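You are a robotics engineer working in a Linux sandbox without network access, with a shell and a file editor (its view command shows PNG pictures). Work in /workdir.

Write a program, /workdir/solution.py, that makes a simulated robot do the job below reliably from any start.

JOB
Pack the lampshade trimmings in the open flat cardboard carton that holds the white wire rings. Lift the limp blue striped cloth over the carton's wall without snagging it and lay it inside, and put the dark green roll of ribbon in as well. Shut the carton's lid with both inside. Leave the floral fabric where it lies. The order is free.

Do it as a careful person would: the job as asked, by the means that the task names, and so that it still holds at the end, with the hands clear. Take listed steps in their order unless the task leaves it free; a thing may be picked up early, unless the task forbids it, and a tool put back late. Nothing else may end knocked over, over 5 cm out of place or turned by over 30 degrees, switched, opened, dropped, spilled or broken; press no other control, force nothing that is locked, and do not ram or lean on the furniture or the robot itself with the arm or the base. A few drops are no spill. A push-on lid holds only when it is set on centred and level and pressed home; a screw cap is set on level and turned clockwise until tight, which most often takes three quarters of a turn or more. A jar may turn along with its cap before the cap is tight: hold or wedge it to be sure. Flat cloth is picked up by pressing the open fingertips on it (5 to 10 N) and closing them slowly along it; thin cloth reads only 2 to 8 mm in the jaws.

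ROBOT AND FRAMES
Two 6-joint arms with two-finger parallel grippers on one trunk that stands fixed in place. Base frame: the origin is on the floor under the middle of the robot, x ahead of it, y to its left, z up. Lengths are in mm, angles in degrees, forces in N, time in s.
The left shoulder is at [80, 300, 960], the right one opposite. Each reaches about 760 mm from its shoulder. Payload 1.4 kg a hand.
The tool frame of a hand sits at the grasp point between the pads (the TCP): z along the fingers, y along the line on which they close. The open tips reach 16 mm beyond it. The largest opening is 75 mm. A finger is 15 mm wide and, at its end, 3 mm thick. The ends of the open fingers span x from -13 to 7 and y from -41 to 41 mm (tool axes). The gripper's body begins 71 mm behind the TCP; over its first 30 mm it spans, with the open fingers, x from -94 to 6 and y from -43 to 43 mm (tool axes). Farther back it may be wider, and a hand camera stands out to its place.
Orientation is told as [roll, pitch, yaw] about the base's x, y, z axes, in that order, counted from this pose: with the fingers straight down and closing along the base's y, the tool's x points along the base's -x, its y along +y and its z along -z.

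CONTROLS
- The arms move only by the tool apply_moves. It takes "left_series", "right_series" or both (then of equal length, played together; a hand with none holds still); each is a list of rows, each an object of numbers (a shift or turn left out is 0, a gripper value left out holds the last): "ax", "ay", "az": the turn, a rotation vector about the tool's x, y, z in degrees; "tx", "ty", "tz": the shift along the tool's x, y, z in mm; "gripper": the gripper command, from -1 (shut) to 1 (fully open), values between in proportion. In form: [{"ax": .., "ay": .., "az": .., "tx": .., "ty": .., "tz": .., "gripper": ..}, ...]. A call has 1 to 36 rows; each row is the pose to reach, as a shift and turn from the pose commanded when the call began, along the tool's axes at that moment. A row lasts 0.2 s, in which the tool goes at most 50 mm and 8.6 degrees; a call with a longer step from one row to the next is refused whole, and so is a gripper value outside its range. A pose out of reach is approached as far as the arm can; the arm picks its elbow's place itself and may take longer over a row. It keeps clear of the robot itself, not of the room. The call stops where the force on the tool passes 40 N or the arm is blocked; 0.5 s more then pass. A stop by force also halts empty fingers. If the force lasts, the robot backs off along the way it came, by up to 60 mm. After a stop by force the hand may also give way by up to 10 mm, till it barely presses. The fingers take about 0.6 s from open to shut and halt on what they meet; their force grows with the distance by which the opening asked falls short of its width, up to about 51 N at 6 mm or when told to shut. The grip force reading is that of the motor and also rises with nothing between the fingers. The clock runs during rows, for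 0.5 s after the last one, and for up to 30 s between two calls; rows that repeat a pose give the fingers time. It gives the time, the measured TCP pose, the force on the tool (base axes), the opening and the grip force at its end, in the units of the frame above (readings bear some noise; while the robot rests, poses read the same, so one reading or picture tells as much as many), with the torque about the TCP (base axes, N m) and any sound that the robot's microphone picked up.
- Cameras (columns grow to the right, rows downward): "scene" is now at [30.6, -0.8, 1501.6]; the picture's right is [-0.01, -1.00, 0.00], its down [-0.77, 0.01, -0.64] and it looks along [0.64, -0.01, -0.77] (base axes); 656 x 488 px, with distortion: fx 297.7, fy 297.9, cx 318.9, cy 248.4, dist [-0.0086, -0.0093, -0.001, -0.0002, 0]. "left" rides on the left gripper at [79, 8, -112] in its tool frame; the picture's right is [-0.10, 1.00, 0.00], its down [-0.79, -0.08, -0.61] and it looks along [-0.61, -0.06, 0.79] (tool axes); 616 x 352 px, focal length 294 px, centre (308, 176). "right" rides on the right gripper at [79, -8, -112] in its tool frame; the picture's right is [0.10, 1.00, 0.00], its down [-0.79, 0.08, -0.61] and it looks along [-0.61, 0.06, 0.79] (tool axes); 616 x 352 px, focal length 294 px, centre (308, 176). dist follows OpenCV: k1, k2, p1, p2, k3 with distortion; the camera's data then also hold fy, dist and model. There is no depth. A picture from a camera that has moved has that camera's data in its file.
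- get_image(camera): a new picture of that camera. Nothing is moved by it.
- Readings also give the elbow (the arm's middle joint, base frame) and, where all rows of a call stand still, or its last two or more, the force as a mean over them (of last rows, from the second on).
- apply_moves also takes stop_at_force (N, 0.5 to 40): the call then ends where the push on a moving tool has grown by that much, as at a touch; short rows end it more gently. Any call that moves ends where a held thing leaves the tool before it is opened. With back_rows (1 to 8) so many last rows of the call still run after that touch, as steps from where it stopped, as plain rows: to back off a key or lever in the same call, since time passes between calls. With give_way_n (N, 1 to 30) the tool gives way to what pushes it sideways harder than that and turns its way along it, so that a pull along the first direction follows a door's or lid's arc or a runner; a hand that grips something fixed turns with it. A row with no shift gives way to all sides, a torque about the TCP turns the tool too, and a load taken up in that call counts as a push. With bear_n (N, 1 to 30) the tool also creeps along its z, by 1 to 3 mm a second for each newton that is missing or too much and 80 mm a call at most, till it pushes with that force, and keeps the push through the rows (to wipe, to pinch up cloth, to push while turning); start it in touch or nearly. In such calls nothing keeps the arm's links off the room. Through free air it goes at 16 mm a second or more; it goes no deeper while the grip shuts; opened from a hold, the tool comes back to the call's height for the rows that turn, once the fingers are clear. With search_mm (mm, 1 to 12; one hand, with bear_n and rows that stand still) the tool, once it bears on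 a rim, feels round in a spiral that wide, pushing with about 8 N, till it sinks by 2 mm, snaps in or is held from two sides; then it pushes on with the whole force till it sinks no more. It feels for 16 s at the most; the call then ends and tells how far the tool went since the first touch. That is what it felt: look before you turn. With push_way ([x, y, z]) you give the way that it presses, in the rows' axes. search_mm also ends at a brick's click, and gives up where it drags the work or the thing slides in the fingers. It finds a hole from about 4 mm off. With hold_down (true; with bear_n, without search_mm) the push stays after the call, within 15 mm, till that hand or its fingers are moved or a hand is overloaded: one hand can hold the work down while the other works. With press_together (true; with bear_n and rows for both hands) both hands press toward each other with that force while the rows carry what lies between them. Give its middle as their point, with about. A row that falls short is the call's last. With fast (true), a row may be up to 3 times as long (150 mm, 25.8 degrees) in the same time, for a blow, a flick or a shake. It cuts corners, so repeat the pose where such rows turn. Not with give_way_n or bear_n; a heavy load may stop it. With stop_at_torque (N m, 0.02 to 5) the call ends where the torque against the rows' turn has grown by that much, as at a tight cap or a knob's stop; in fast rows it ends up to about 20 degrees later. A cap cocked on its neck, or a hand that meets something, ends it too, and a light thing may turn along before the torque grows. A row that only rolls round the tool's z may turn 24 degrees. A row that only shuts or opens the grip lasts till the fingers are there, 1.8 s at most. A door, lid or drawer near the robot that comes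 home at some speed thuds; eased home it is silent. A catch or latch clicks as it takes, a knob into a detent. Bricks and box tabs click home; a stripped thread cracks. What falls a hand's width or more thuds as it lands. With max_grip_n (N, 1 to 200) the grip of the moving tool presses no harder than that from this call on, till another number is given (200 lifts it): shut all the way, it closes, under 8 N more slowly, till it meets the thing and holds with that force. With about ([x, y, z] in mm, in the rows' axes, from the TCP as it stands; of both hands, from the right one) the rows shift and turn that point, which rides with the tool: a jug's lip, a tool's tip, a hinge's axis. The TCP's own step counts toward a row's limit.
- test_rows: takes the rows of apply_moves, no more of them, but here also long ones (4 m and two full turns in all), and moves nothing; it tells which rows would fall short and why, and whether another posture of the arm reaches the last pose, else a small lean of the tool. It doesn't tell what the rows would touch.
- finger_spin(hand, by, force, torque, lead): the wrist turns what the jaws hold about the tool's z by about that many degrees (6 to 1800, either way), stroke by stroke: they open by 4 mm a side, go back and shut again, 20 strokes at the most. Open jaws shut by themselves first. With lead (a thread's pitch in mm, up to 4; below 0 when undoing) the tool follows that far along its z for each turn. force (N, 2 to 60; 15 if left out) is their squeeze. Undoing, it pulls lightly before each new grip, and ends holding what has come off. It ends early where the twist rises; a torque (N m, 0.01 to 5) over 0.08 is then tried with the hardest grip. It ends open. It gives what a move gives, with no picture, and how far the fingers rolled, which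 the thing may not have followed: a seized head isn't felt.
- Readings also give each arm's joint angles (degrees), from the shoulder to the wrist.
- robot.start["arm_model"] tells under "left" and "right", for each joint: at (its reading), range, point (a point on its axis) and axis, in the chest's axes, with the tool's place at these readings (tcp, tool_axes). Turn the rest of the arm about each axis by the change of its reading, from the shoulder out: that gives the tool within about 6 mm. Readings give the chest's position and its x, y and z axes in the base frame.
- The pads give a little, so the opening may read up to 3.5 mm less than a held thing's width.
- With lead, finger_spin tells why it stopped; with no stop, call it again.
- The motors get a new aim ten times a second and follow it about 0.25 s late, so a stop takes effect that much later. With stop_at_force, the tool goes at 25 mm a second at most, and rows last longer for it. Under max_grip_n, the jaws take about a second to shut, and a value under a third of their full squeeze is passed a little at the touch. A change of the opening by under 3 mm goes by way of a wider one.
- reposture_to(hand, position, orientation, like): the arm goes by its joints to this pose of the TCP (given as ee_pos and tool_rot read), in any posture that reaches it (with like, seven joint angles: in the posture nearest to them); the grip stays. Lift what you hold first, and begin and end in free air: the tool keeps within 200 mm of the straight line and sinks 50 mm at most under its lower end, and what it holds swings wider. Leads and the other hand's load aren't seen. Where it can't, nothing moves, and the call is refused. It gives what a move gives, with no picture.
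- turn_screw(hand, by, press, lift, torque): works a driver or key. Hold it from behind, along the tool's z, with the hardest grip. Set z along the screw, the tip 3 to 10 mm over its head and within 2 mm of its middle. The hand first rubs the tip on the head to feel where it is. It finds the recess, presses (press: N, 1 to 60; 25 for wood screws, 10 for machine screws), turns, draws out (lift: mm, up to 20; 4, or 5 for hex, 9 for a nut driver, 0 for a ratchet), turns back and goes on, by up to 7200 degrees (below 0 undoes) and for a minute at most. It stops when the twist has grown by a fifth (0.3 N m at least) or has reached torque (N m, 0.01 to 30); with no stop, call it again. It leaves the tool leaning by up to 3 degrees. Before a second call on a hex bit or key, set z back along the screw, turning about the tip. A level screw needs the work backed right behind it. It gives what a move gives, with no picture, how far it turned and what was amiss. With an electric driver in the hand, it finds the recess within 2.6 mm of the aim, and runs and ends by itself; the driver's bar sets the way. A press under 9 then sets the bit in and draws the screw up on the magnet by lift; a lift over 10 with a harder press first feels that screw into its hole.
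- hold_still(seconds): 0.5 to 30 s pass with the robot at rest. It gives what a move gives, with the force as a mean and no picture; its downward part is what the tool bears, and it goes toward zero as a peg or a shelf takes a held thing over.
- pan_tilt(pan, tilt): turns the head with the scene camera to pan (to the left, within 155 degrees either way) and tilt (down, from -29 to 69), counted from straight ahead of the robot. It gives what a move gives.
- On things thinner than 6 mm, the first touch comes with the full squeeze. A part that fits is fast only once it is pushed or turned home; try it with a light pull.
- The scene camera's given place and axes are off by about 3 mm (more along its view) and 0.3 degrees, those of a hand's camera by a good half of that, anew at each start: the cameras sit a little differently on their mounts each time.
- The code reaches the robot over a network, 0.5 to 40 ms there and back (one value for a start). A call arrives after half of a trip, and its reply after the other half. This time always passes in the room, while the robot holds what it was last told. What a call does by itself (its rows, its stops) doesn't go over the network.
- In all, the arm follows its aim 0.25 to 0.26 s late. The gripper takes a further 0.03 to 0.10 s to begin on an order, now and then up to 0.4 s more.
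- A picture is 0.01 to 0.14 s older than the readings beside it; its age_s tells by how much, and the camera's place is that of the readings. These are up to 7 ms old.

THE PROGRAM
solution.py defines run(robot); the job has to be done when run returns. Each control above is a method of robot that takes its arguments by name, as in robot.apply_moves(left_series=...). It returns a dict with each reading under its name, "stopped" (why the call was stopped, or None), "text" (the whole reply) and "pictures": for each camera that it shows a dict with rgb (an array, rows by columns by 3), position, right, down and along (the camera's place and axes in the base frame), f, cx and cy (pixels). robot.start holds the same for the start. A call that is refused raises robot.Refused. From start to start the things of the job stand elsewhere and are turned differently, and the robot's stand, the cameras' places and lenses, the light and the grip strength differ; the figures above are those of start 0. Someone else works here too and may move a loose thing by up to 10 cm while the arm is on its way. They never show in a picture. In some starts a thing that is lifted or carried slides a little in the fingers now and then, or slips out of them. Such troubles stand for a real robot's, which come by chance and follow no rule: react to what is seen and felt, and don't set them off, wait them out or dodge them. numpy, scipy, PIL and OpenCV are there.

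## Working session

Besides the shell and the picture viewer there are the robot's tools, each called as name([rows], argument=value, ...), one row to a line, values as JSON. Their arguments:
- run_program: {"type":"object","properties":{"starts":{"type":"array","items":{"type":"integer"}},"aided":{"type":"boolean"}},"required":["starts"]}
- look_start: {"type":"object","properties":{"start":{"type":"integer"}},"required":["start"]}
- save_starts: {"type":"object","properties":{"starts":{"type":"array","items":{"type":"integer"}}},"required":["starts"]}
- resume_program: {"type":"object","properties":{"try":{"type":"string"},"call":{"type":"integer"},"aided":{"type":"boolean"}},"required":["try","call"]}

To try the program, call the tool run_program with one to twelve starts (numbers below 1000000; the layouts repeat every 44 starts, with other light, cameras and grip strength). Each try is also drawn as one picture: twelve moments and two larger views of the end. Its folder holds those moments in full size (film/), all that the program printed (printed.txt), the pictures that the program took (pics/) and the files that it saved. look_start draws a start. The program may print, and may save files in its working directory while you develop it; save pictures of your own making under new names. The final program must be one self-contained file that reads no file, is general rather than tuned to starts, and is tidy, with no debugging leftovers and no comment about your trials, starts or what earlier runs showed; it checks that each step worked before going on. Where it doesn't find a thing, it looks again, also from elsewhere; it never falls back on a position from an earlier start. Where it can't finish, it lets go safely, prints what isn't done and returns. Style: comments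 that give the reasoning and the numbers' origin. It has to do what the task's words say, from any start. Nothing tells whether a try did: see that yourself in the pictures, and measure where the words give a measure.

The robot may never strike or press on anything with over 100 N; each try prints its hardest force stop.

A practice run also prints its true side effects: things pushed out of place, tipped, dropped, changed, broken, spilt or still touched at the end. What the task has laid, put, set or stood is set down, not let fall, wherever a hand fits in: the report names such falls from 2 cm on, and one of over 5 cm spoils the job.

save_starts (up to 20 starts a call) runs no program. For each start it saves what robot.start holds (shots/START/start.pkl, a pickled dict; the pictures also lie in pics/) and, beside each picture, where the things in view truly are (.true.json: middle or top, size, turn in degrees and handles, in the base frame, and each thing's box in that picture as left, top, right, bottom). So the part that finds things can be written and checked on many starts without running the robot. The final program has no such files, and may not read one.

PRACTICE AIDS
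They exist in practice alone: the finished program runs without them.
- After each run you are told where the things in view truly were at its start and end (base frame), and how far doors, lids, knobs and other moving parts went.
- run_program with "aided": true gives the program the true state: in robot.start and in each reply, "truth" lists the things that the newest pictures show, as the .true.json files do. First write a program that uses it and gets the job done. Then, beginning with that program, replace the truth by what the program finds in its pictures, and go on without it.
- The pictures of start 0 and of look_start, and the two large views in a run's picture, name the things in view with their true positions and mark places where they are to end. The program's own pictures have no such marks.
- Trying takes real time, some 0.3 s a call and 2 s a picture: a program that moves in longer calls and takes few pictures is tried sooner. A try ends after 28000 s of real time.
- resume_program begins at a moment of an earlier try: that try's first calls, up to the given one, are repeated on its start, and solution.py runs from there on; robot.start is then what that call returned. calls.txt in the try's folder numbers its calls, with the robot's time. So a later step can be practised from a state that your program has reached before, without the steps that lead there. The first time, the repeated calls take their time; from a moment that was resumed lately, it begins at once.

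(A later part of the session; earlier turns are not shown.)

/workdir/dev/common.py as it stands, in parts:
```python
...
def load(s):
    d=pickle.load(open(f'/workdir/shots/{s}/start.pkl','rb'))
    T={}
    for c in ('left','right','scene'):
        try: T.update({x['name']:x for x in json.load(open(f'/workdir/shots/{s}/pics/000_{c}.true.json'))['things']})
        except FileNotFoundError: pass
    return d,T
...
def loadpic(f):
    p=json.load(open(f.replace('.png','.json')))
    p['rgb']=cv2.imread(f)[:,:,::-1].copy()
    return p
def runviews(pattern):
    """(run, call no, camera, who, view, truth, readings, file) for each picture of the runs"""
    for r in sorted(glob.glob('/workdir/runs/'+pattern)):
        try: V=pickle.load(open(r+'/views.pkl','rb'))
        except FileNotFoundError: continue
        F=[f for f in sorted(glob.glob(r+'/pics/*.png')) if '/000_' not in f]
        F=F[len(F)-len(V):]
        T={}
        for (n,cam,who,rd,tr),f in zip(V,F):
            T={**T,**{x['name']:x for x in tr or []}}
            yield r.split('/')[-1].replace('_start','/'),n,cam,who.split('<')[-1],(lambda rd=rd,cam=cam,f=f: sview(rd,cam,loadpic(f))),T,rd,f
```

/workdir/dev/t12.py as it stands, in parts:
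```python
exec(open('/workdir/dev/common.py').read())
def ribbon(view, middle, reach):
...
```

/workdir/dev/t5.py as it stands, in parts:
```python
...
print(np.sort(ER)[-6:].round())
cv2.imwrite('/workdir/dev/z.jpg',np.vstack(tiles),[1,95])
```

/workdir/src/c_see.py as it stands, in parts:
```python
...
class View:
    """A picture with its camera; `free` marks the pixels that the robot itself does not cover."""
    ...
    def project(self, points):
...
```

run_program(starts=[1019,1020,1021,1022,1023,1024,1025,1026,1027,1028,1029])

```text
start 1019: the program ran to its end; ended at 141 s after 84 calls; force stops 0; side effects: none; picture: runs/025_start1019/film.png
truly, at the start (base frame, mm): ribbon roll middle [217.0, 114.0, 786.0], turned 133.0 degrees; ring carton middle [549.0, -37.0, 798.0], turned 137.0 degrees; striped rag middle [413.0, 204.0, 788.0], its own corners [[357.0, 187.0, 773.0], [364.0, 160.0, 798.0], [472.0, 116.0, 782.0], [369.0, 216.0, 782.0]], 27% lying open; ring carton lid middle [430.0, -163.0, 972.0], turned to 105.1 degrees (shut 0.0, open 120.0); iron rest middle [495.0, 368.0, 779.0], turned 135.0 degrees; wool pressing mat middle [276.0, 347.0, 766.0], turned -45.0 degrees; floral fabric piece middle [180.0, 387.0, 773.0], its own corners [[-43.0, 411.0, 772.0], [207.0, 186.0, 772.0], [381.0, 357.0, 780.0], [133.0, 581.0, 772.0]], 100% lying open; iron dial middle [699.0, 192.0, 807.0], turned to 0.0 degrees (shut 0.0, open 240.0); craft iron middle [688.0, 204.0, 817.0], turned 132.0 degrees; wire ring middle [540.0, -33.0, 768.0], turned -1.0 degrees; wire ring middle [555.0, -39.0, 765.0], turned -43.0 degrees; small spray bottle middle [629.0, 601.0, 872.0], turned -25.0 degrees
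truly, at the end (base frame, mm): ring carton middle [549.0, -37.0, 798.0], turned 137.0 degrees; striped rag middle [524.0, -41.0, 784.0], its own corners [[509.0, -32.0, 764.0], [508.0, -112.0, 764.0], [618.0, -73.0, 768.0], [475.0, -40.0, 771.0]], 28% lying open; ring carton lid middle [552.0, -33.0, 838.0], turned to -0.0 degrees (shut 0.0, open 120.0); floral fabric piece middle [180.0, 387.0, 773.0], its own corners [[-43.0, 411.0, 772.0], [207.0, 186.0, 772.0], [381.0, 357.0, 780.0], [132.0, 581.0, 772.0]], 100% lying open; wool pressing mat middle [276.0, 347.0, 766.0], turned -45.0 degrees; iron rest middle [495.0, 368.0, 779.0], turned 135.0 degrees; small spray bottle trigger middle [602.0, 614.0, 940.0], turned to -0.0 degrees (shut 0.0, open 20.0); small spray bottle middle [629.0, 601.0, 872.0], turned -25.0 degrees; stiffener bottle middle [-72.0, 694.0, 844.0], turned -70.0 degrees
truly, parts that move: ring carton lid turns from 0 (shut) to 120 (open) degrees: 105.1 at the start, -0 to 105.2 on the way, -0 at the end; iron dial turns from 0 (shut) to 240 (open) degrees: 0 at the start, 0 to 0 on the way, 0 at the end; small spray bottle trigger turns from 0 (shut) to 20 (open) degrees: -0 at the start, -0 to -0 on the way, -0 at the end
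The roll and the cloth are in the carton, and its lid is shut.

start 1020: the program ran to its end; ended at 139 s after 83 calls; force stops 0; side effects: none; picture: runs/025_start1020/film.png
truly, at the start (base frame, mm): ribbon roll middle [291.0, 93.0, 786.0], turned -11.0 degrees; ring carton middle [569.0, -14.0, 798.0], turned 138.0 degrees; striped rag middle [413.0, 204.0, 788.0], its own corners [[357.0, 187.0, 773.0], [364.0, 160.0, 798.0], [472.0, 116.0, 782.0], [369.0, 216.0, 782.0]], 27% lying open; ring carton lid middle [453.0, -143.0, 972.0], turned to 105.1 degrees (shut 0.0, open 120.0); iron rest middle [495.0, 368.0, 779.0], turned 135.0 degrees; wool pressing mat middle [276.0, 347.0, 766.0], turned -45.0 degrees; floral fabric piece middle [180.0, 387.0, 773.0], its own corners [[-43.0, 411.0, 772.0], [207.0, 186.0, 772.0], [381.0, 357.0, 780.0], [133.0, 581.0, 772.0]], 100% lying open; iron dial middle [699.0, 192.0, 807.0], turned to 0.0 degrees (shut 0.0, open 240.0); craft iron middle [688.0, 204.0, 817.0], turned 132.0 degrees; wire ring middle [560.0, -11.0, 768.0], turned 0.0 degrees; small spray bottle middle [629.0, 601.0, 872.0], turned -25.0 degrees; wire ring middle [574.0, -17.0, 765.0], turned -42.0 degrees
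truly, at the end (base frame, mm): ring carton middle [568.0, -14.0, 798.0], turned 138.0 degrees; striped rag middle [559.0, -25.0, 779.0], its own corners [[525.0, -96.0, 764.0], [584.0, -100.0, 783.0], [651.0, 11.0, 764.0], [522.0, -59.0, 777.0]], 32% lying open; ring carton lid middle [572.0, -10.0, 838.0], turned to -0.0 degrees (shut 0.0, open 120.0); floral fabric piece middle [180.0, 387.0, 773.0], its own corners [[-43.0, 411.0, 772.0], [208.0, 186.0, 772.0], [381.0, 357.0, 780.0], [133.0, 581.0, 772.0]], 100% lying open; wool pressing mat middle [276.0, 347.0, 766.0], turned -45.0 degrees; iron rest middle [495.0, 368.0, 779.0], turned 135.0 degrees; small spray bottle trigger middle [602.0, 614.0, 940.0], turned to -0.0 degrees (shut 0.0, open 20.0); small spray bottle middle [629.0, 601.0, 872.0], turned -25.0 degrees; stiffener bottle middle [-72.0, 694.0, 844.0], turned -70.0 degrees
truly, parts that move: ring carton lid turns from 0 (shut) to 120 (open) degrees: 105.1 at the start, -0 to 105.2 on the way, -0 at the end; iron dial turns from 0 (shut) to 240 (open) degrees: 0 at the start, 0 to 0 on the way, 0 at the end; small spray bottle trigger turns from 0 (shut) to 20 (open) degrees: -0 at the start, -0 to -0 on the way, -0 at the end
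The roll and the cloth are in the carton, and its lid is shut.

start 1021: the program ran to its end; ended at 182 s after 96 calls; force stops 0; side effects: none; picture: runs/025_start1021/film.png
truly, at the start (base frame, mm): ribbon roll middle [291.0, 96.0, 786.0], turned -26.0 degrees; ring carton middle [602.0, -103.0, 798.0], turned -34.0 degrees; striped rag middle [483.0, 204.0, 788.0], its own corners [[428.0, 187.0, 773.0], [434.0, 160.0, 798.0], [543.0, 116.0, 782.0], [440.0, 216.0, 782.0]], 27% lying open; ring carton lid middle [698.0, 41.0, 972.0], turned to 105.1 degrees (shut 0.0, open 120.0); wool pressing mat middle [346.0, 347.0, 766.0], turned -45.0 degrees; floral fabric piece middle [250.0, 387.0, 773.0], its own corners [[28.0, 411.0, 772.0], [278.0, 186.0, 772.0], [451.0, 357.0, 780.0], [203.0, 581.0, 772.0]], 100% lying open; iron rest middle [566.0, 368.0, 779.0], turned 135.0 degrees; wire ring middle [596.0, -102.0, 765.0], turned 146.0 degrees; wire ring middle [612.0, -105.0, 768.0], turned -172.0 degrees; iron dial middle [770.0, 192.0, 807.0], turned to 0.0 degrees (shut 0.0, open 240.0); craft iron middle [758.0, 204.0, 817.0], turned 132.0 degrees; small spray bottle trigger middle [672.0, 614.0, 940.0], turned to -0.0 degrees (shut 0.0, open 20.0); small spray bottle middle [700.0, 601.0, 872.0], turned -25.0 degrees
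truly, at the end (base frame, mm): ribbon roll middle [539.0, -138.0, 782.0], turned -29.0 degrees; ring carton middle [587.0, -87.0, 798.0], turned -35.0 degrees; striped rag middle [608.0, -87.0, 784.0], its own corners [[589.0, -154.0, 764.0], [659.0, -144.0, 767.0], [653.0, -22.0, 766.0], [605.0, -140.0, 783.0]], 26% lying open; ring carton lid middle [584.0, -91.0, 839.0], turned to 0.3 degrees (shut 0.0, open 120.0); floral fabric piece middle [250.0, 387.0, 773.0], its own corners [[28.0, 411.0, 772.0], [278.0, 186.0, 772.0], [451.0, 357.0, 780.0], [203.0, 581.0, 772.0]], 100% lying open; wool pressing mat middle [346.0, 347.0, 766.0], turned -45.0 degrees; iron rest middle [566.0, 368.0, 779.0], turned 135.0 degrees; stiffener bottle middle [-1.0, 694.0, 844.0], turned -70.0 degrees; small spray bottle trigger middle [672.0, 614.0, 940.0], turned to -0.0 degrees (shut 0.0, open 20.0)
truly, parts that move: ring carton lid turns from 0 (shut) to 120 (open) degrees: 105.1 at the start, 0.3 to 105.4 on the way, 0.3 at the end; iron dial turns from 0 (shut) to 240 (open) degrees: 0 at the start, 0 to 0 on the way, 0 at the end; small spray bottle trigger turns from 0 (shut) to 20 (open) degrees: -0 at the start, -0 to -0 on the way, -0 at the end
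The roll and the cloth are in the carton, and its lid is shut.

start 1022: the program ran to its end; ended at 143 s after 80 calls; force stops 0; side effects: none; picture: runs/025_start1022/film.png
truly, at the start (base frame, mm): ribbon roll middle [329.0, 43.0, 786.0], turned 15.0 degrees; ring carton middle [538.0, -74.0, 798.0], turned -57.0 degrees; striped rag middle [413.0, 204.0, 788.0], its own corners [[357.0, 187.0, 773.0], [364.0, 160.0, 798.0], [472.0, 116.0, 782.0], [369.0, 216.0, 782.0]], 27% lying open; ring carton lid middle [684.0, 19.0, 972.0], turned to 105.1 degrees (shut 0.0, open 120.0); iron rest middle [495.0, 368.0, 779.0], turned 135.0 degrees; wool pressing mat middle [276.0, 347.0, 766.0], turned -45.0 degrees; floral fabric piece middle [180.0, 387.0, 773.0], its own corners [[-43.0, 411.0, 772.0], [207.0, 186.0, 772.0], [381.0, 357.0, 780.0], [133.0, 581.0, 772.0]], 100% lying open; iron dial middle [700.0, 191.0, 807.0], turned to 0.0 degrees (shut 0.0, open 240.0); wire ring middle [533.0, -70.0, 765.0], turned 123.0 degrees; craft iron middle [689.0, 203.0, 817.0], turned 132.0 degrees; wire ring middle [546.0, -80.0, 768.0], turned 165.0 degrees; small spray bottle middle [629.0, 601.0, 872.0], turned -25.0 degrees
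truly, at the end (base frame, mm): ribbon roll middle [494.0, -138.0, 782.0], turned -6.0 degrees; ring carton middle [538.0, -74.0, 798.0], turned -57.0 degrees; striped rag middle [547.0, -56.0, 784.0], its own corners [[610.0, -28.0, 766.0], [551.0, 12.0, 764.0], [489.0, -73.0, 765.0], [574.0, -7.0, 782.0]], 25% lying open; ring carton lid middle [534.0, -77.0, 839.0], turned to 0.2 degrees (shut 0.0, open 120.0); floral fabric piece middle [180.0, 387.0, 773.0], its own corners [[-43.0, 411.0, 772.0], [208.0, 186.0, 772.0], [381.0, 357.0, 780.0], [133.0, 581.0, 772.0]], 100% lying open; wool pressing mat middle [276.0, 347.0, 766.0], turned -45.0 degrees; iron rest middle [495.0, 368.0, 779.0], turned 135.0 degrees; small spray bottle trigger middle [602.0, 614.0, 940.0], turned to -0.0 degrees (shut 0.0, open 20.0); small spray bottle middle [629.0, 601.0, 872.0], turned -25.0 degrees; wire ring middle [533.0, -70.0, 765.0], turned 123.0 degrees; wire ring middle [545.0, -81.0, 768.0], turned 164.0 degrees
truly, parts that move: ring carton lid turns from 0 (shut) to 120 (open) degrees: 105.1 at the start, 0.2 to 105.2 on the way, 0.2 at the end; iron dial turns from 0 (shut) to 240 (open) degrees: 0 at the start, 0 to 0 on the way, 0 at the end; small spray bottle trigger turns from 0 (shut) to 20 (open) degrees: -0 at the start, -0 to -0 on the way, -0 at the end
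The roll and the cloth are in the carton, and its lid is shut.

start 1023: the program ran to its end; ended at 178 s after 99 calls; force stops 0; side effects: none; picture: runs/025_start1023/film.png
truly, at the start (base frame, mm): ribbon roll middle [272.0, 38.0, 786.0], turned -41.0 degrees; ring carton middle [566.0, -97.0, 798.0], turned 42.0 degrees; striped rag middle [448.0, 169.0, 788.0], its own corners [[392.0, 151.0, 773.0], [399.0, 125.0, 798.0], [507.0, 81.0, 782.0], [405.0, 181.0, 782.0]], 27% lying open; ring carton lid middle [450.0, 31.0, 972.0], turned to 105.1 degrees (shut 0.0, open 120.0); wool pressing mat middle [311.0, 311.0, 766.0], turned -45.0 degrees; iron rest middle [530.0, 332.0, 779.0], turned 135.0 degrees; floral fabric piece middle [215.0, 352.0, 773.0], its own corners [[-8.0, 376.0, 772.0], [243.0, 150.0, 772.0], [416.0, 321.0, 780.0], [168.0, 546.0, 772.0]], 100% lying open; wire ring middle [563.0, -102.0, 765.0], turned -138.0 degrees; wire ring middle [571.0, -89.0, 768.0], turned -96.0 degrees; small spray bottle middle [665.0, 566.0, 872.0], turned -25.0 degrees; craft iron middle [723.0, 169.0, 817.0], turned 132.0 degrees
truly, at the end (base frame, mm): ring carton middle [568.0, -97.0, 798.0], turned 42.0 degrees; striped rag middle [607.0, -111.0, 784.0], its own corners [[654.0, -143.0, 764.0], [587.0, -93.0, 771.0], [522.0, -95.0, 785.0], [608.0, -62.0, 766.0]], 23% lying open; ring carton lid middle [571.0, -101.0, 838.0], turned to -0.0 degrees (shut 0.0, open 120.0); floral fabric piece middle [215.0, 352.0, 773.0], its own corners [[-8.0, 376.0, 772.0], [243.0, 150.0, 772.0], [416.0, 321.0, 780.0], [168.0, 546.0, 772.0]], 100% lying open; wool pressing mat middle [311.0, 311.0, 766.0], turned -45.0 degrees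; iron rest middle [530.0, 332.0, 779.0], turned 135.0 degrees; small spray bottle trigger middle [637.0, 579.0, 940.0], turned to -0.0 degrees (shut 0.0, open 20.0)
truly, parts that move: ring carton lid turns from 0 (shut) to 120 (open) degrees: 105.1 at the start, -0 to 105.1 on the way, -0 at the end; small spray bottle trigger turns from 0 (shut) to 20 (open) degrees: -0 at the start, -0 to -0 on the way, -0 at the end; iron dial turns from 0 (shut) to 240 (open) degrees: 0 at the start, 0 to 0 on the way, 0 at the end
The roll and the cloth are in the carton, and its lid is shut.

start 1024: the program ran to its end; ended at 160 s after 83 calls; force stops 0; side effects: none; picture: runs/025_start1024/film.png
truly, at the start (base frame, mm): ribbon roll middle [206.0, 172.0, 786.0], turned -139.0 degrees; ring carton middle [574.0, 30.0, 798.0], turned 124.0 degrees; striped rag middle [413.0, 275.0, 788.0], its own corners [[357.0, 257.0, 773.0], [364.0, 231.0, 798.0], [472.0, 187.0, 782.0], [369.0, 287.0, 782.0]], 27% lying open; ring carton lid middle [431.0, -67.0, 972.0], turned to 105.1 degrees (shut 0.0, open 120.0); iron rest middle [495.0, 439.0, 779.0], turned 135.0 degrees; wool pressing mat middle [276.0, 417.0, 766.0], turned -45.0 degrees; floral fabric piece middle [180.0, 458.0, 773.0], its own corners [[-43.0, 482.0, 772.0], [207.0, 257.0, 772.0], [381.0, 427.0, 780.0], [133.0, 652.0, 772.0]], 100% lying open; iron dial middle [699.0, 263.0, 807.0], turned to 0.0 degrees (shut 0.0, open 240.0); craft iron middle [688.0, 275.0, 817.0], turned 132.0 degrees; wire ring middle [567.0, 35.0, 768.0], turned -14.0 degrees; wire ring middle [579.0, 26.0, 765.0], turned -56.0 degrees; small spray bottle middle [629.0, 672.0, 872.0], turned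 -25.0 degrees
truly, at the end (base frame, mm): ribbon roll middle [617.0, 64.0, 777.0], turned 93.0 degrees; ring carton middle [575.0, 30.0, 798.0], turned 124.0 degrees; striped rag middle [552.0, 24.0, 782.0], its own corners [[566.0, 58.0, 764.0], [489.0, 27.0, 764.0], [541.0, -35.0, 771.0], [497.0, 40.0, 782.0]], 26% lying open; ring carton lid middle [579.0, 32.0, 838.0], turned to -0.0 degrees (shut 0.0, open 120.0); wool pressing mat middle [276.0, 417.0, 766.0], turned -45.0 degrees; floral fabric piece middle [180.0, 458.0, 773.0], its own corners [[-43.0, 482.0, 772.0], [208.0, 257.0, 772.0], [381.0, 427.0, 780.0], [133.0, 652.0, 772.0]], 100% lying open; iron rest middle [495.0, 439.0, 779.0], turned 135.0 degrees; small spray bottle trigger middle [602.0, 685.0, 940.0], turned to -0.0 degrees (shut 0.0, open 20.0)
truly, parts that move: ring carton lid turns from 0 (shut) to 120 (open) degrees: 105.1 at the start, -0 to 105.1 on the way, -0 at the end; iron dial turns from 0 (shut) to 240 (open) degrees: 0 at the start, 0 to 0 on the way, 0 at the end; small spray bottle trigger turns from 0 (shut) to 20 (open) degrees: -0 at the start, -0 to -0 on the way, -0 at the end
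The roll and the cloth are in the carton, and its lid is shut.

start 1025: the program ran to its end; ended at 147 s after 87 calls; force stops 0; side effects: none; picture: runs/025_start1025/film.png
truly, at the start (base frame, mm): ribbon roll middle [440.0, -66.0, 786.0], turned 149.0 degrees; ring carton middle [631.0, -210.0, 798.0], turned 136.0 degrees; striped rag middle [554.0, 63.0, 788.0], its own corners [[498.0, 45.0, 773.0], [505.0, 19.0, 798.0], [613.0, -26.0, 782.0], [511.0, 75.0, 782.0]], 27% lying open; ring carton lid middle [512.0, -335.0, 972.0], turned to 105.1 degrees (shut 0.0, open 120.0); floral fabric piece middle [321.0, 246.0, 773.0], its own corners [[98.0, 270.0, 772.0], [349.0, 44.0, 772.0], [522.0, 215.0, 780.0], [274.0, 440.0, 772.0]], 100% lying open; wool pressing mat middle [417.0, 205.0, 766.0], turned -45.0 degrees; iron rest middle [636.0, 226.0, 779.0], turned 135.0 degrees; wire ring middle [623.0, -206.0, 768.0], turned -2.0 degrees; wire ring middle [637.0, -213.0, 765.0], turned -44.0 degrees; small spray bottle trigger middle [743.0, 473.0, 940.0], turned to -0.0 degrees (shut 0.0, open 20.0); small spray bottle middle [771.0, 460.0, 872.0], turned -25.0 degrees
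truly, at the end (base frame, mm): ring carton middle [632.0, -210.0, 798.0], turned 136.0 degrees; striped rag middle [649.0, -207.0, 785.0], its own corners [[626.0, -177.0, 764.0], [583.0, -221.0, 765.0], [628.0, -250.0, 764.0], [603.0, -197.0, 803.0]], 21% lying open; ring carton lid middle [636.0, -206.0, 838.0], turned to -0.0 degrees (shut 0.0, open 120.0); floral fabric piece middle [321.0, 246.0, 773.0], its own corners [[98.0, 270.0, 772.0], [349.0, 44.0, 772.0], [522.0, 215.0, 780.0], [274.0, 440.0, 772.0]], 100% lying open; spare glue bottle middle [11.0, 576.0, 818.0], turned -67.0 degrees; wool pressing mat middle [417.0, 205.0, 766.0], turned -45.0 degrees
truly, parts that move: ring carton lid turns from 0 (shut) to 120 (open) degrees: 105.1 at the start, 0 to 105.2 on the way, -0 at the end; small spray bottle trigger turns from 0 (shut) to 20 (open) degrees: -0 at the start, -0 to -0 on the way, -0 at the end; iron dial turns from 0 (shut) to 240 (open) degrees: 0 at the start, 0 to 0 on the way, 0 at the end
The roll and the cloth are in the carton, and its lid is shut.

start 1026: the program ran to its end; ended at 144 s after 88 calls; force stops 0; side effects: none; picture: runs/025_start1026/film.png
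truly, at the start (base frame, mm): ribbon roll middle [399.0, 46.0, 786.0], turned 145.0 degrees; ring carton middle [569.0, -85.0, 798.0], turned 126.0 degrees; striped rag middle [483.0, 204.0, 788.0], its own corners [[428.0, 187.0, 773.0], [434.0, 160.0, 798.0], [543.0, 116.0, 782.0], [440.0, 216.0, 782.0]], 27% lying open; ring carton lid middle [429.0, -187.0, 972.0], turned to 105.1 degrees (shut 0.0, open 120.0); wool pressing mat middle [346.0, 347.0, 766.0], turned -45.0 degrees; floral fabric piece middle [250.0, 387.0, 773.0], its own corners [[28.0, 411.0, 772.0], [278.0, 186.0, 772.0], [451.0, 357.0, 780.0], [203.0, 581.0, 772.0]], 100% lying open; iron rest middle [566.0, 368.0, 779.0], turned 135.0 degrees; wire ring middle [561.0, -80.0, 768.0], turned -12.0 degrees; wire ring middle [574.0, -88.0, 765.0], turned -54.0 degrees; iron dial middle [771.0, 191.0, 807.0], turned to 0.0 degrees (shut 0.0, open 240.0); craft iron middle [760.0, 203.0, 817.0], turned 132.0 degrees; small spray bottle trigger middle [672.0, 614.0, 940.0], turned to -0.0 degrees (shut 0.0, open 20.0); small spray bottle middle [700.0, 601.0, 872.0], turned -25.0 degrees
truly, at the end (base frame, mm): ribbon roll middle [520.0, -47.0, 779.0], turned 125.0 degrees; ring carton middle [569.0, -85.0, 798.0], turned 126.0 degrees; striped rag middle [595.0, -67.0, 784.0], its own corners [[641.0, -32.0, 764.0], [574.0, -8.0, 764.0], [520.0, -148.0, 764.0], [607.0, -9.0, 776.0]], 21% lying open; ring carton lid middle [573.0, -82.0, 838.0], turned to -0.0 degrees (shut 0.0, open 120.0); floral fabric piece middle [250.0, 387.0, 773.0], its own corners [[28.0, 411.0, 772.0], [278.0, 186.0, 772.0], [451.0, 357.0, 780.0], [203.0, 581.0, 772.0]], 100% lying open; wool pressing mat middle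 [346.0, 347.0, 766.0], turned -45.0 degrees; iron rest middle [566.0, 368.0, 779.0], turned 135.0 degrees; stiffener bottle middle [-1.0, 694.0, 844.0], turned -70.0 degrees; wire ring middle [561.0, -80.0, 768.0], turned -12.0 degrees; wire ring middle [574.0, -88.0, 765.0], turned -54.0 degrees
truly, parts that move: ring carton lid turns from 0 (shut) to 120 (open) degrees: 105.1 at the start, -0 to 105.1 on the way, -0 at the end; iron dial turns from 0 (shut) to 240 (open) degrees: 0 at the start, 0 to 0 on the way, 0 at the end; small spray bottle trigger turns from 0 (shut) to 20 (open) degrees: -0 at the start, -0 to -0 on the way, -0 at the end
The roll and the cloth are in the carton, and its lid is shut.

start 1027: the program ran to its end; ended at 140 s after 75 calls; force stops 0; side effects: none; picture: runs/025_start1027/film.png
truly, at the start (base frame, mm): ribbon roll middle [284.0, 36.0, 786.0], turned -170.0 degrees; ring carton middle [582.0, -66.0, 798.0], turned -55.0 degrees; striped rag middle [448.0, 169.0, 788.0], its own corners [[392.0, 151.0, 773.0], [399.0, 125.0, 798.0], [507.0, 81.0, 782.0], [405.0, 181.0, 782.0]], 27% lying open; ring carton lid middle [723.0, 34.0, 972.0], turned to 105.1 degrees (shut 0.0, open 120.0); wool pressing mat middle [311.0, 311.0, 766.0], turned -45.0 degrees; iron rest middle [530.0, 332.0, 779.0], turned 135.0 degrees; floral fabric piece middle [215.0, 352.0, 773.0], its own corners [[-8.0, 376.0, 772.0], [243.0, 150.0, 772.0], [416.0, 321.0, 780.0], [168.0, 546.0, 772.0]], 100% lying open; wire ring middle [590.0, -71.0, 768.0], turned 167.0 degrees; wire ring middle [577.0, -62.0, 765.0], turned 125.0 degrees; iron dial middle [734.0, 157.0, 807.0], turned to 0.0 degrees (shut 0.0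, open 240.0); small spray bottle middle [665.0, 566.0, 872.0], turned -25.0 degrees; craft iron middle [723.0, 169.0, 817.0], turned 132.0 degrees
truly, at the end (base frame, mm): ribbon roll middle [518.0, -94.0, 782.0], turned 159.0 degrees; ring carton middle [582.0, -66.0, 798.0], turned -55.0 degrees; striped rag middle [610.0, -63.0, 785.0], its own corners [[664.0, -17.0, 765.0], [591.0, -11.0, 770.0], [547.0, -103.0, 802.0], [600.0, 1.0, 767.0]], 23% lying open; ring carton lid middle [578.0, -69.0, 839.0], turned to 0.3 degrees (shut 0.0, open 120.0); floral fabric piece middle [215.0, 352.0, 773.0], its own corners [[-8.0, 376.0, 772.0], [243.0, 150.0, 772.0], [416.0, 321.0, 780.0], [168.0, 546.0, 772.0]], 100% lying open; wool pressing mat middle [311.0, 311.0, 766.0], turned -45.0 degrees; iron rest middle [530.0, 332.0, 779.0], turned 135.0 degrees; small spray bottle trigger middle [637.0, 579.0, 940.0], turned to -0.0 degrees (shut 0.0, open 20.0); small spray bottle middle [665.0, 566.0, 872.0], turned -25.0 degrees
truly, parts that move: ring carton lid turns from 0 (shut) to 120 (open) degrees: 105.1 at the start, 0.3 to 105.1 on the way, 0.3 at the end; iron dial turns from 0 (shut) to 240 (open) degrees: 0 at the start, 0 to 0 on the way, 0 at the end; small spray bottle trigger turns from 0 (shut) to 20 (open) degrees: -0 at the start, -0 to -0 on the way, -0 at the end
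The roll and the cloth are in the carton, and its lid is shut.

start 1028: the program ran to its end; ended at 139 s after 79 calls; force stops 0; side effects: none; picture: runs/025_start1028/film.png
truly, at the start (base frame, mm): ribbon roll middle [363.0, 83.0, 786.0], turned 117.0 degrees; ring carton middle [592.0, -80.0, 798.0], turned 131.0 degrees; striped rag middle [483.0, 204.0, 788.0], its own corners [[428.0, 187.0, 773.0], [434.0, 160.0, 798.0], [543.0, 116.0, 782.0], [440.0, 216.0, 782.0]], 27% lying open; ring carton lid middle [462.0, -194.0, 972.0], turned to 105.1 degrees (shut 0.0, open 120.0); wool pressing mat middle [346.0, 347.0, 766.0], turned -45.0 degrees; floral fabric piece middle [250.0, 387.0, 773.0], its own corners [[28.0, 411.0, 772.0], [278.0, 186.0, 772.0], [451.0, 357.0, 780.0], [203.0, 581.0, 772.0]], 100% lying open; iron rest middle [566.0, 368.0, 779.0], turned 135.0 degrees; wire ring middle [584.0, -75.0, 768.0], turned -7.0 degrees; wire ring middle [597.0, -83.0, 765.0], turned -49.0 degrees; iron dial middle [770.0, 192.0, 807.0], turned to 0.0 degrees (shut 0.0, open 240.0); craft iron middle [759.0, 204.0, 817.0], turned 132.0 degrees; small spray bottle trigger middle [672.0, 614.0, 940.0], turned to -0.0 degrees (shut 0.0, open 20.0); small spray bottle middle [700.0, 601.0, 872.0], turned -25.0 degrees
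truly, at the end (base frame, mm): ribbon roll middle [548.0, -35.0, 777.0], turned 108.0 degrees; ring carton middle [592.0, -80.0, 798.0], turned 131.0 degrees; striped rag middle [631.0, -80.0, 782.0], its own corners [[690.0, -24.0, 779.0], [614.0, -46.0, 764.0], [527.0, -74.0, 775.0], [636.0, -34.0, 783.0]], 27% lying open; ring carton lid middle [596.0, -76.0, 838.0], turned to -0.0 degrees (shut 0.0, open 120.0); floral fabric piece middle [250.0, 387.0, 773.0], its own corners [[28.0, 411.0, 772.0], [278.0, 186.0, 772.0], [451.0, 357.0, 780.0], [203.0, 581.0, 772.0]], 100% lying open; wool pressing mat middle [346.0, 347.0, 766.0], turned -45.0 degrees; iron rest middle [566.0, 368.0, 779.0], turned 135.0 degrees; stiffener bottle middle [-1.0, 694.0, 844.0], turned -70.0 degrees
truly, parts that move: ring carton lid turns from 0 (shut) to 120 (open) degrees: 105.1 at the start, -0 to 105.2 on the way, -0 at the end; iron dial turns from 0 (shut) to 240 (open) degrees: 0 at the start, 0 to 0 on the way, 0 at the end; small spray bottle trigger turns from 0 (shut) to 20 (open) degrees: -0 at the start, -0 to -0 on the way, -0 at the end
The roll and the cloth are in the carton, and its lid is shut.

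start 1029: the program ran to its end; ended at 192 s after 109 calls; force stops 0; side effects: none; picture: runs/025_start1029/film.png
truly, at the start (base frame, mm): ribbon roll middle [259.0, 98.0, 786.0], turned 32.0 degrees; ring carton middle [542.0, -88.0, 798.0], turned -49.0 degrees; striped rag middle [413.0, 204.0, 788.0], its own corners [[357.0, 187.0, 773.0], [364.0, 160.0, 798.0], [472.0, 116.0, 782.0], [369.0, 216.0, 782.0]], 27% lying open; ring carton lid middle [672.0, 25.0, 972.0], turned to 105.1 degrees (shut 0.0, open 120.0); iron rest middle [495.0, 368.0, 779.0], turned 135.0 degrees; wool pressing mat middle [276.0, 347.0, 766.0], turned -45.0 degrees; floral fabric piece middle [180.0, 387.0, 773.0], its own corners [[-43.0, 411.0, 772.0], [207.0, 186.0, 772.0], [381.0, 357.0, 780.0], [133.0, 581.0, 772.0]], 100% lying open; iron dial middle [699.0, 192.0, 807.0], turned to 0.0 degrees (shut 0.0, open 240.0); wire ring middle [536.0, -85.0, 765.0], turned 131.0 degrees; wire ring middle [550.0, -92.0, 768.0], turned 173.0 degrees; craft iron middle [688.0, 204.0, 817.0], turned 132.0 degrees; small spray bottle middle [629.0, 601.0, 872.0], turned -25.0 degrees
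truly, at the end (base frame, mm): ribbon roll middle [479.0, -113.0, 781.0], turned 25.0 degrees; ring carton middle [538.0, -83.0, 798.0], turned -49.0 degrees; striped rag middle [552.0, -71.0, 781.0], its own corners [[516.0, -95.0, 764.0], [581.0, -141.0, 780.0], [647.0, -38.0, 779.0], [512.0, -101.0, 782.0]], 28% lying open; ring carton lid middle [534.0, -86.0, 838.0], turned to 0.0 degrees (shut 0.0, open 120.0); floral fabric piece middle [180.0, 387.0, 773.0], its own corners [[-43.0, 411.0, 772.0], [207.0, 186.0, 772.0], [381.0, 357.0, 780.0], [133.0, 581.0, 772.0]], 100% lying open; wool pressing mat middle [276.0, 347.0, 766.0], turned -45.0 degrees; iron rest middle [495.0, 368.0, 779.0], turned 135.0 degrees; small spray bottle trigger middle [602.0, 614.0, 940.0], turned to -0.0 degrees (shut 0.0, open 20.0); wire ring middle [532.0, -80.0, 765.0], turned 131.0 degrees; wire ring middle [546.0, -88.0, 768.0], turned 173.0 degrees; small spray bottle middle [629.0, 601.0, 872.0], turned -25.0 degrees
truly, parts that move: ring carton lid turns from 0 (shut) to 120 (open) degrees: 105.1 at the start, 0 to 105.3 on the way, 0 at the end; iron dial turns from 0 (shut) to 240 (open) degrees: 0 at the start, 0 to 0 on the way, 0 at the end; small spray bottle trigger turns from 0 (shut) to 20 (open) degrees: -0 at the start, -0 to -0 on the way, -0 at the end
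Trying again: the ribbon roll is no longer where it was
The roll and the cloth are in the carton, and its lid is shut.
```

```bash
cd /workdir && ls runs/025_start1019; cat > dev/ends.py <<'EOF'
import sys,glob,cv2,numpy as np
sys.path.insert(0,'/workdir/dev')
from common import *
tiles=[]
for r in sorted(glob.glob('/workdir/runs/'+sys.argv[1])):
    s=int(r.split('start')[1]); F=sorted(glob.glob(r+'/pics/*_scene.png'))
    c=np.array(load(s%44)[1]['ring carton']['centre'])
    col=[]
    for f in (F[-5],F[-1]):
        p=loadpic(f); u,v=View(p).project(c).round().astype(int)
        im=cv2.imread(f)[max(v-75,0):max(v-75,0)+140,u-85:u+85]
        im=cv2.resize(im,(255,210),interpolation=cv2.INTER_CUBIC); im=np.clip(im*1.4,0,255).astype(np.uint8)
        cv2.putText(im,str(s),(3,14),0,.5,(0,255,255)); col.append(im)
    tiles.append(np.vstack(col))
while len(tiles)%6: tiles.append(np.zeros_like(tiles[0]))
cv2.imwrite('/workdir/dev/z.jpg',np.vstack([np.hstack(tiles[i:i+6]) for i in range(0,len(tiles),6)]))
EOF
python3 dev/ends.py '025*'
```

```text
calls.txt
film
film.png
pics
printed.txt
solution.py
```

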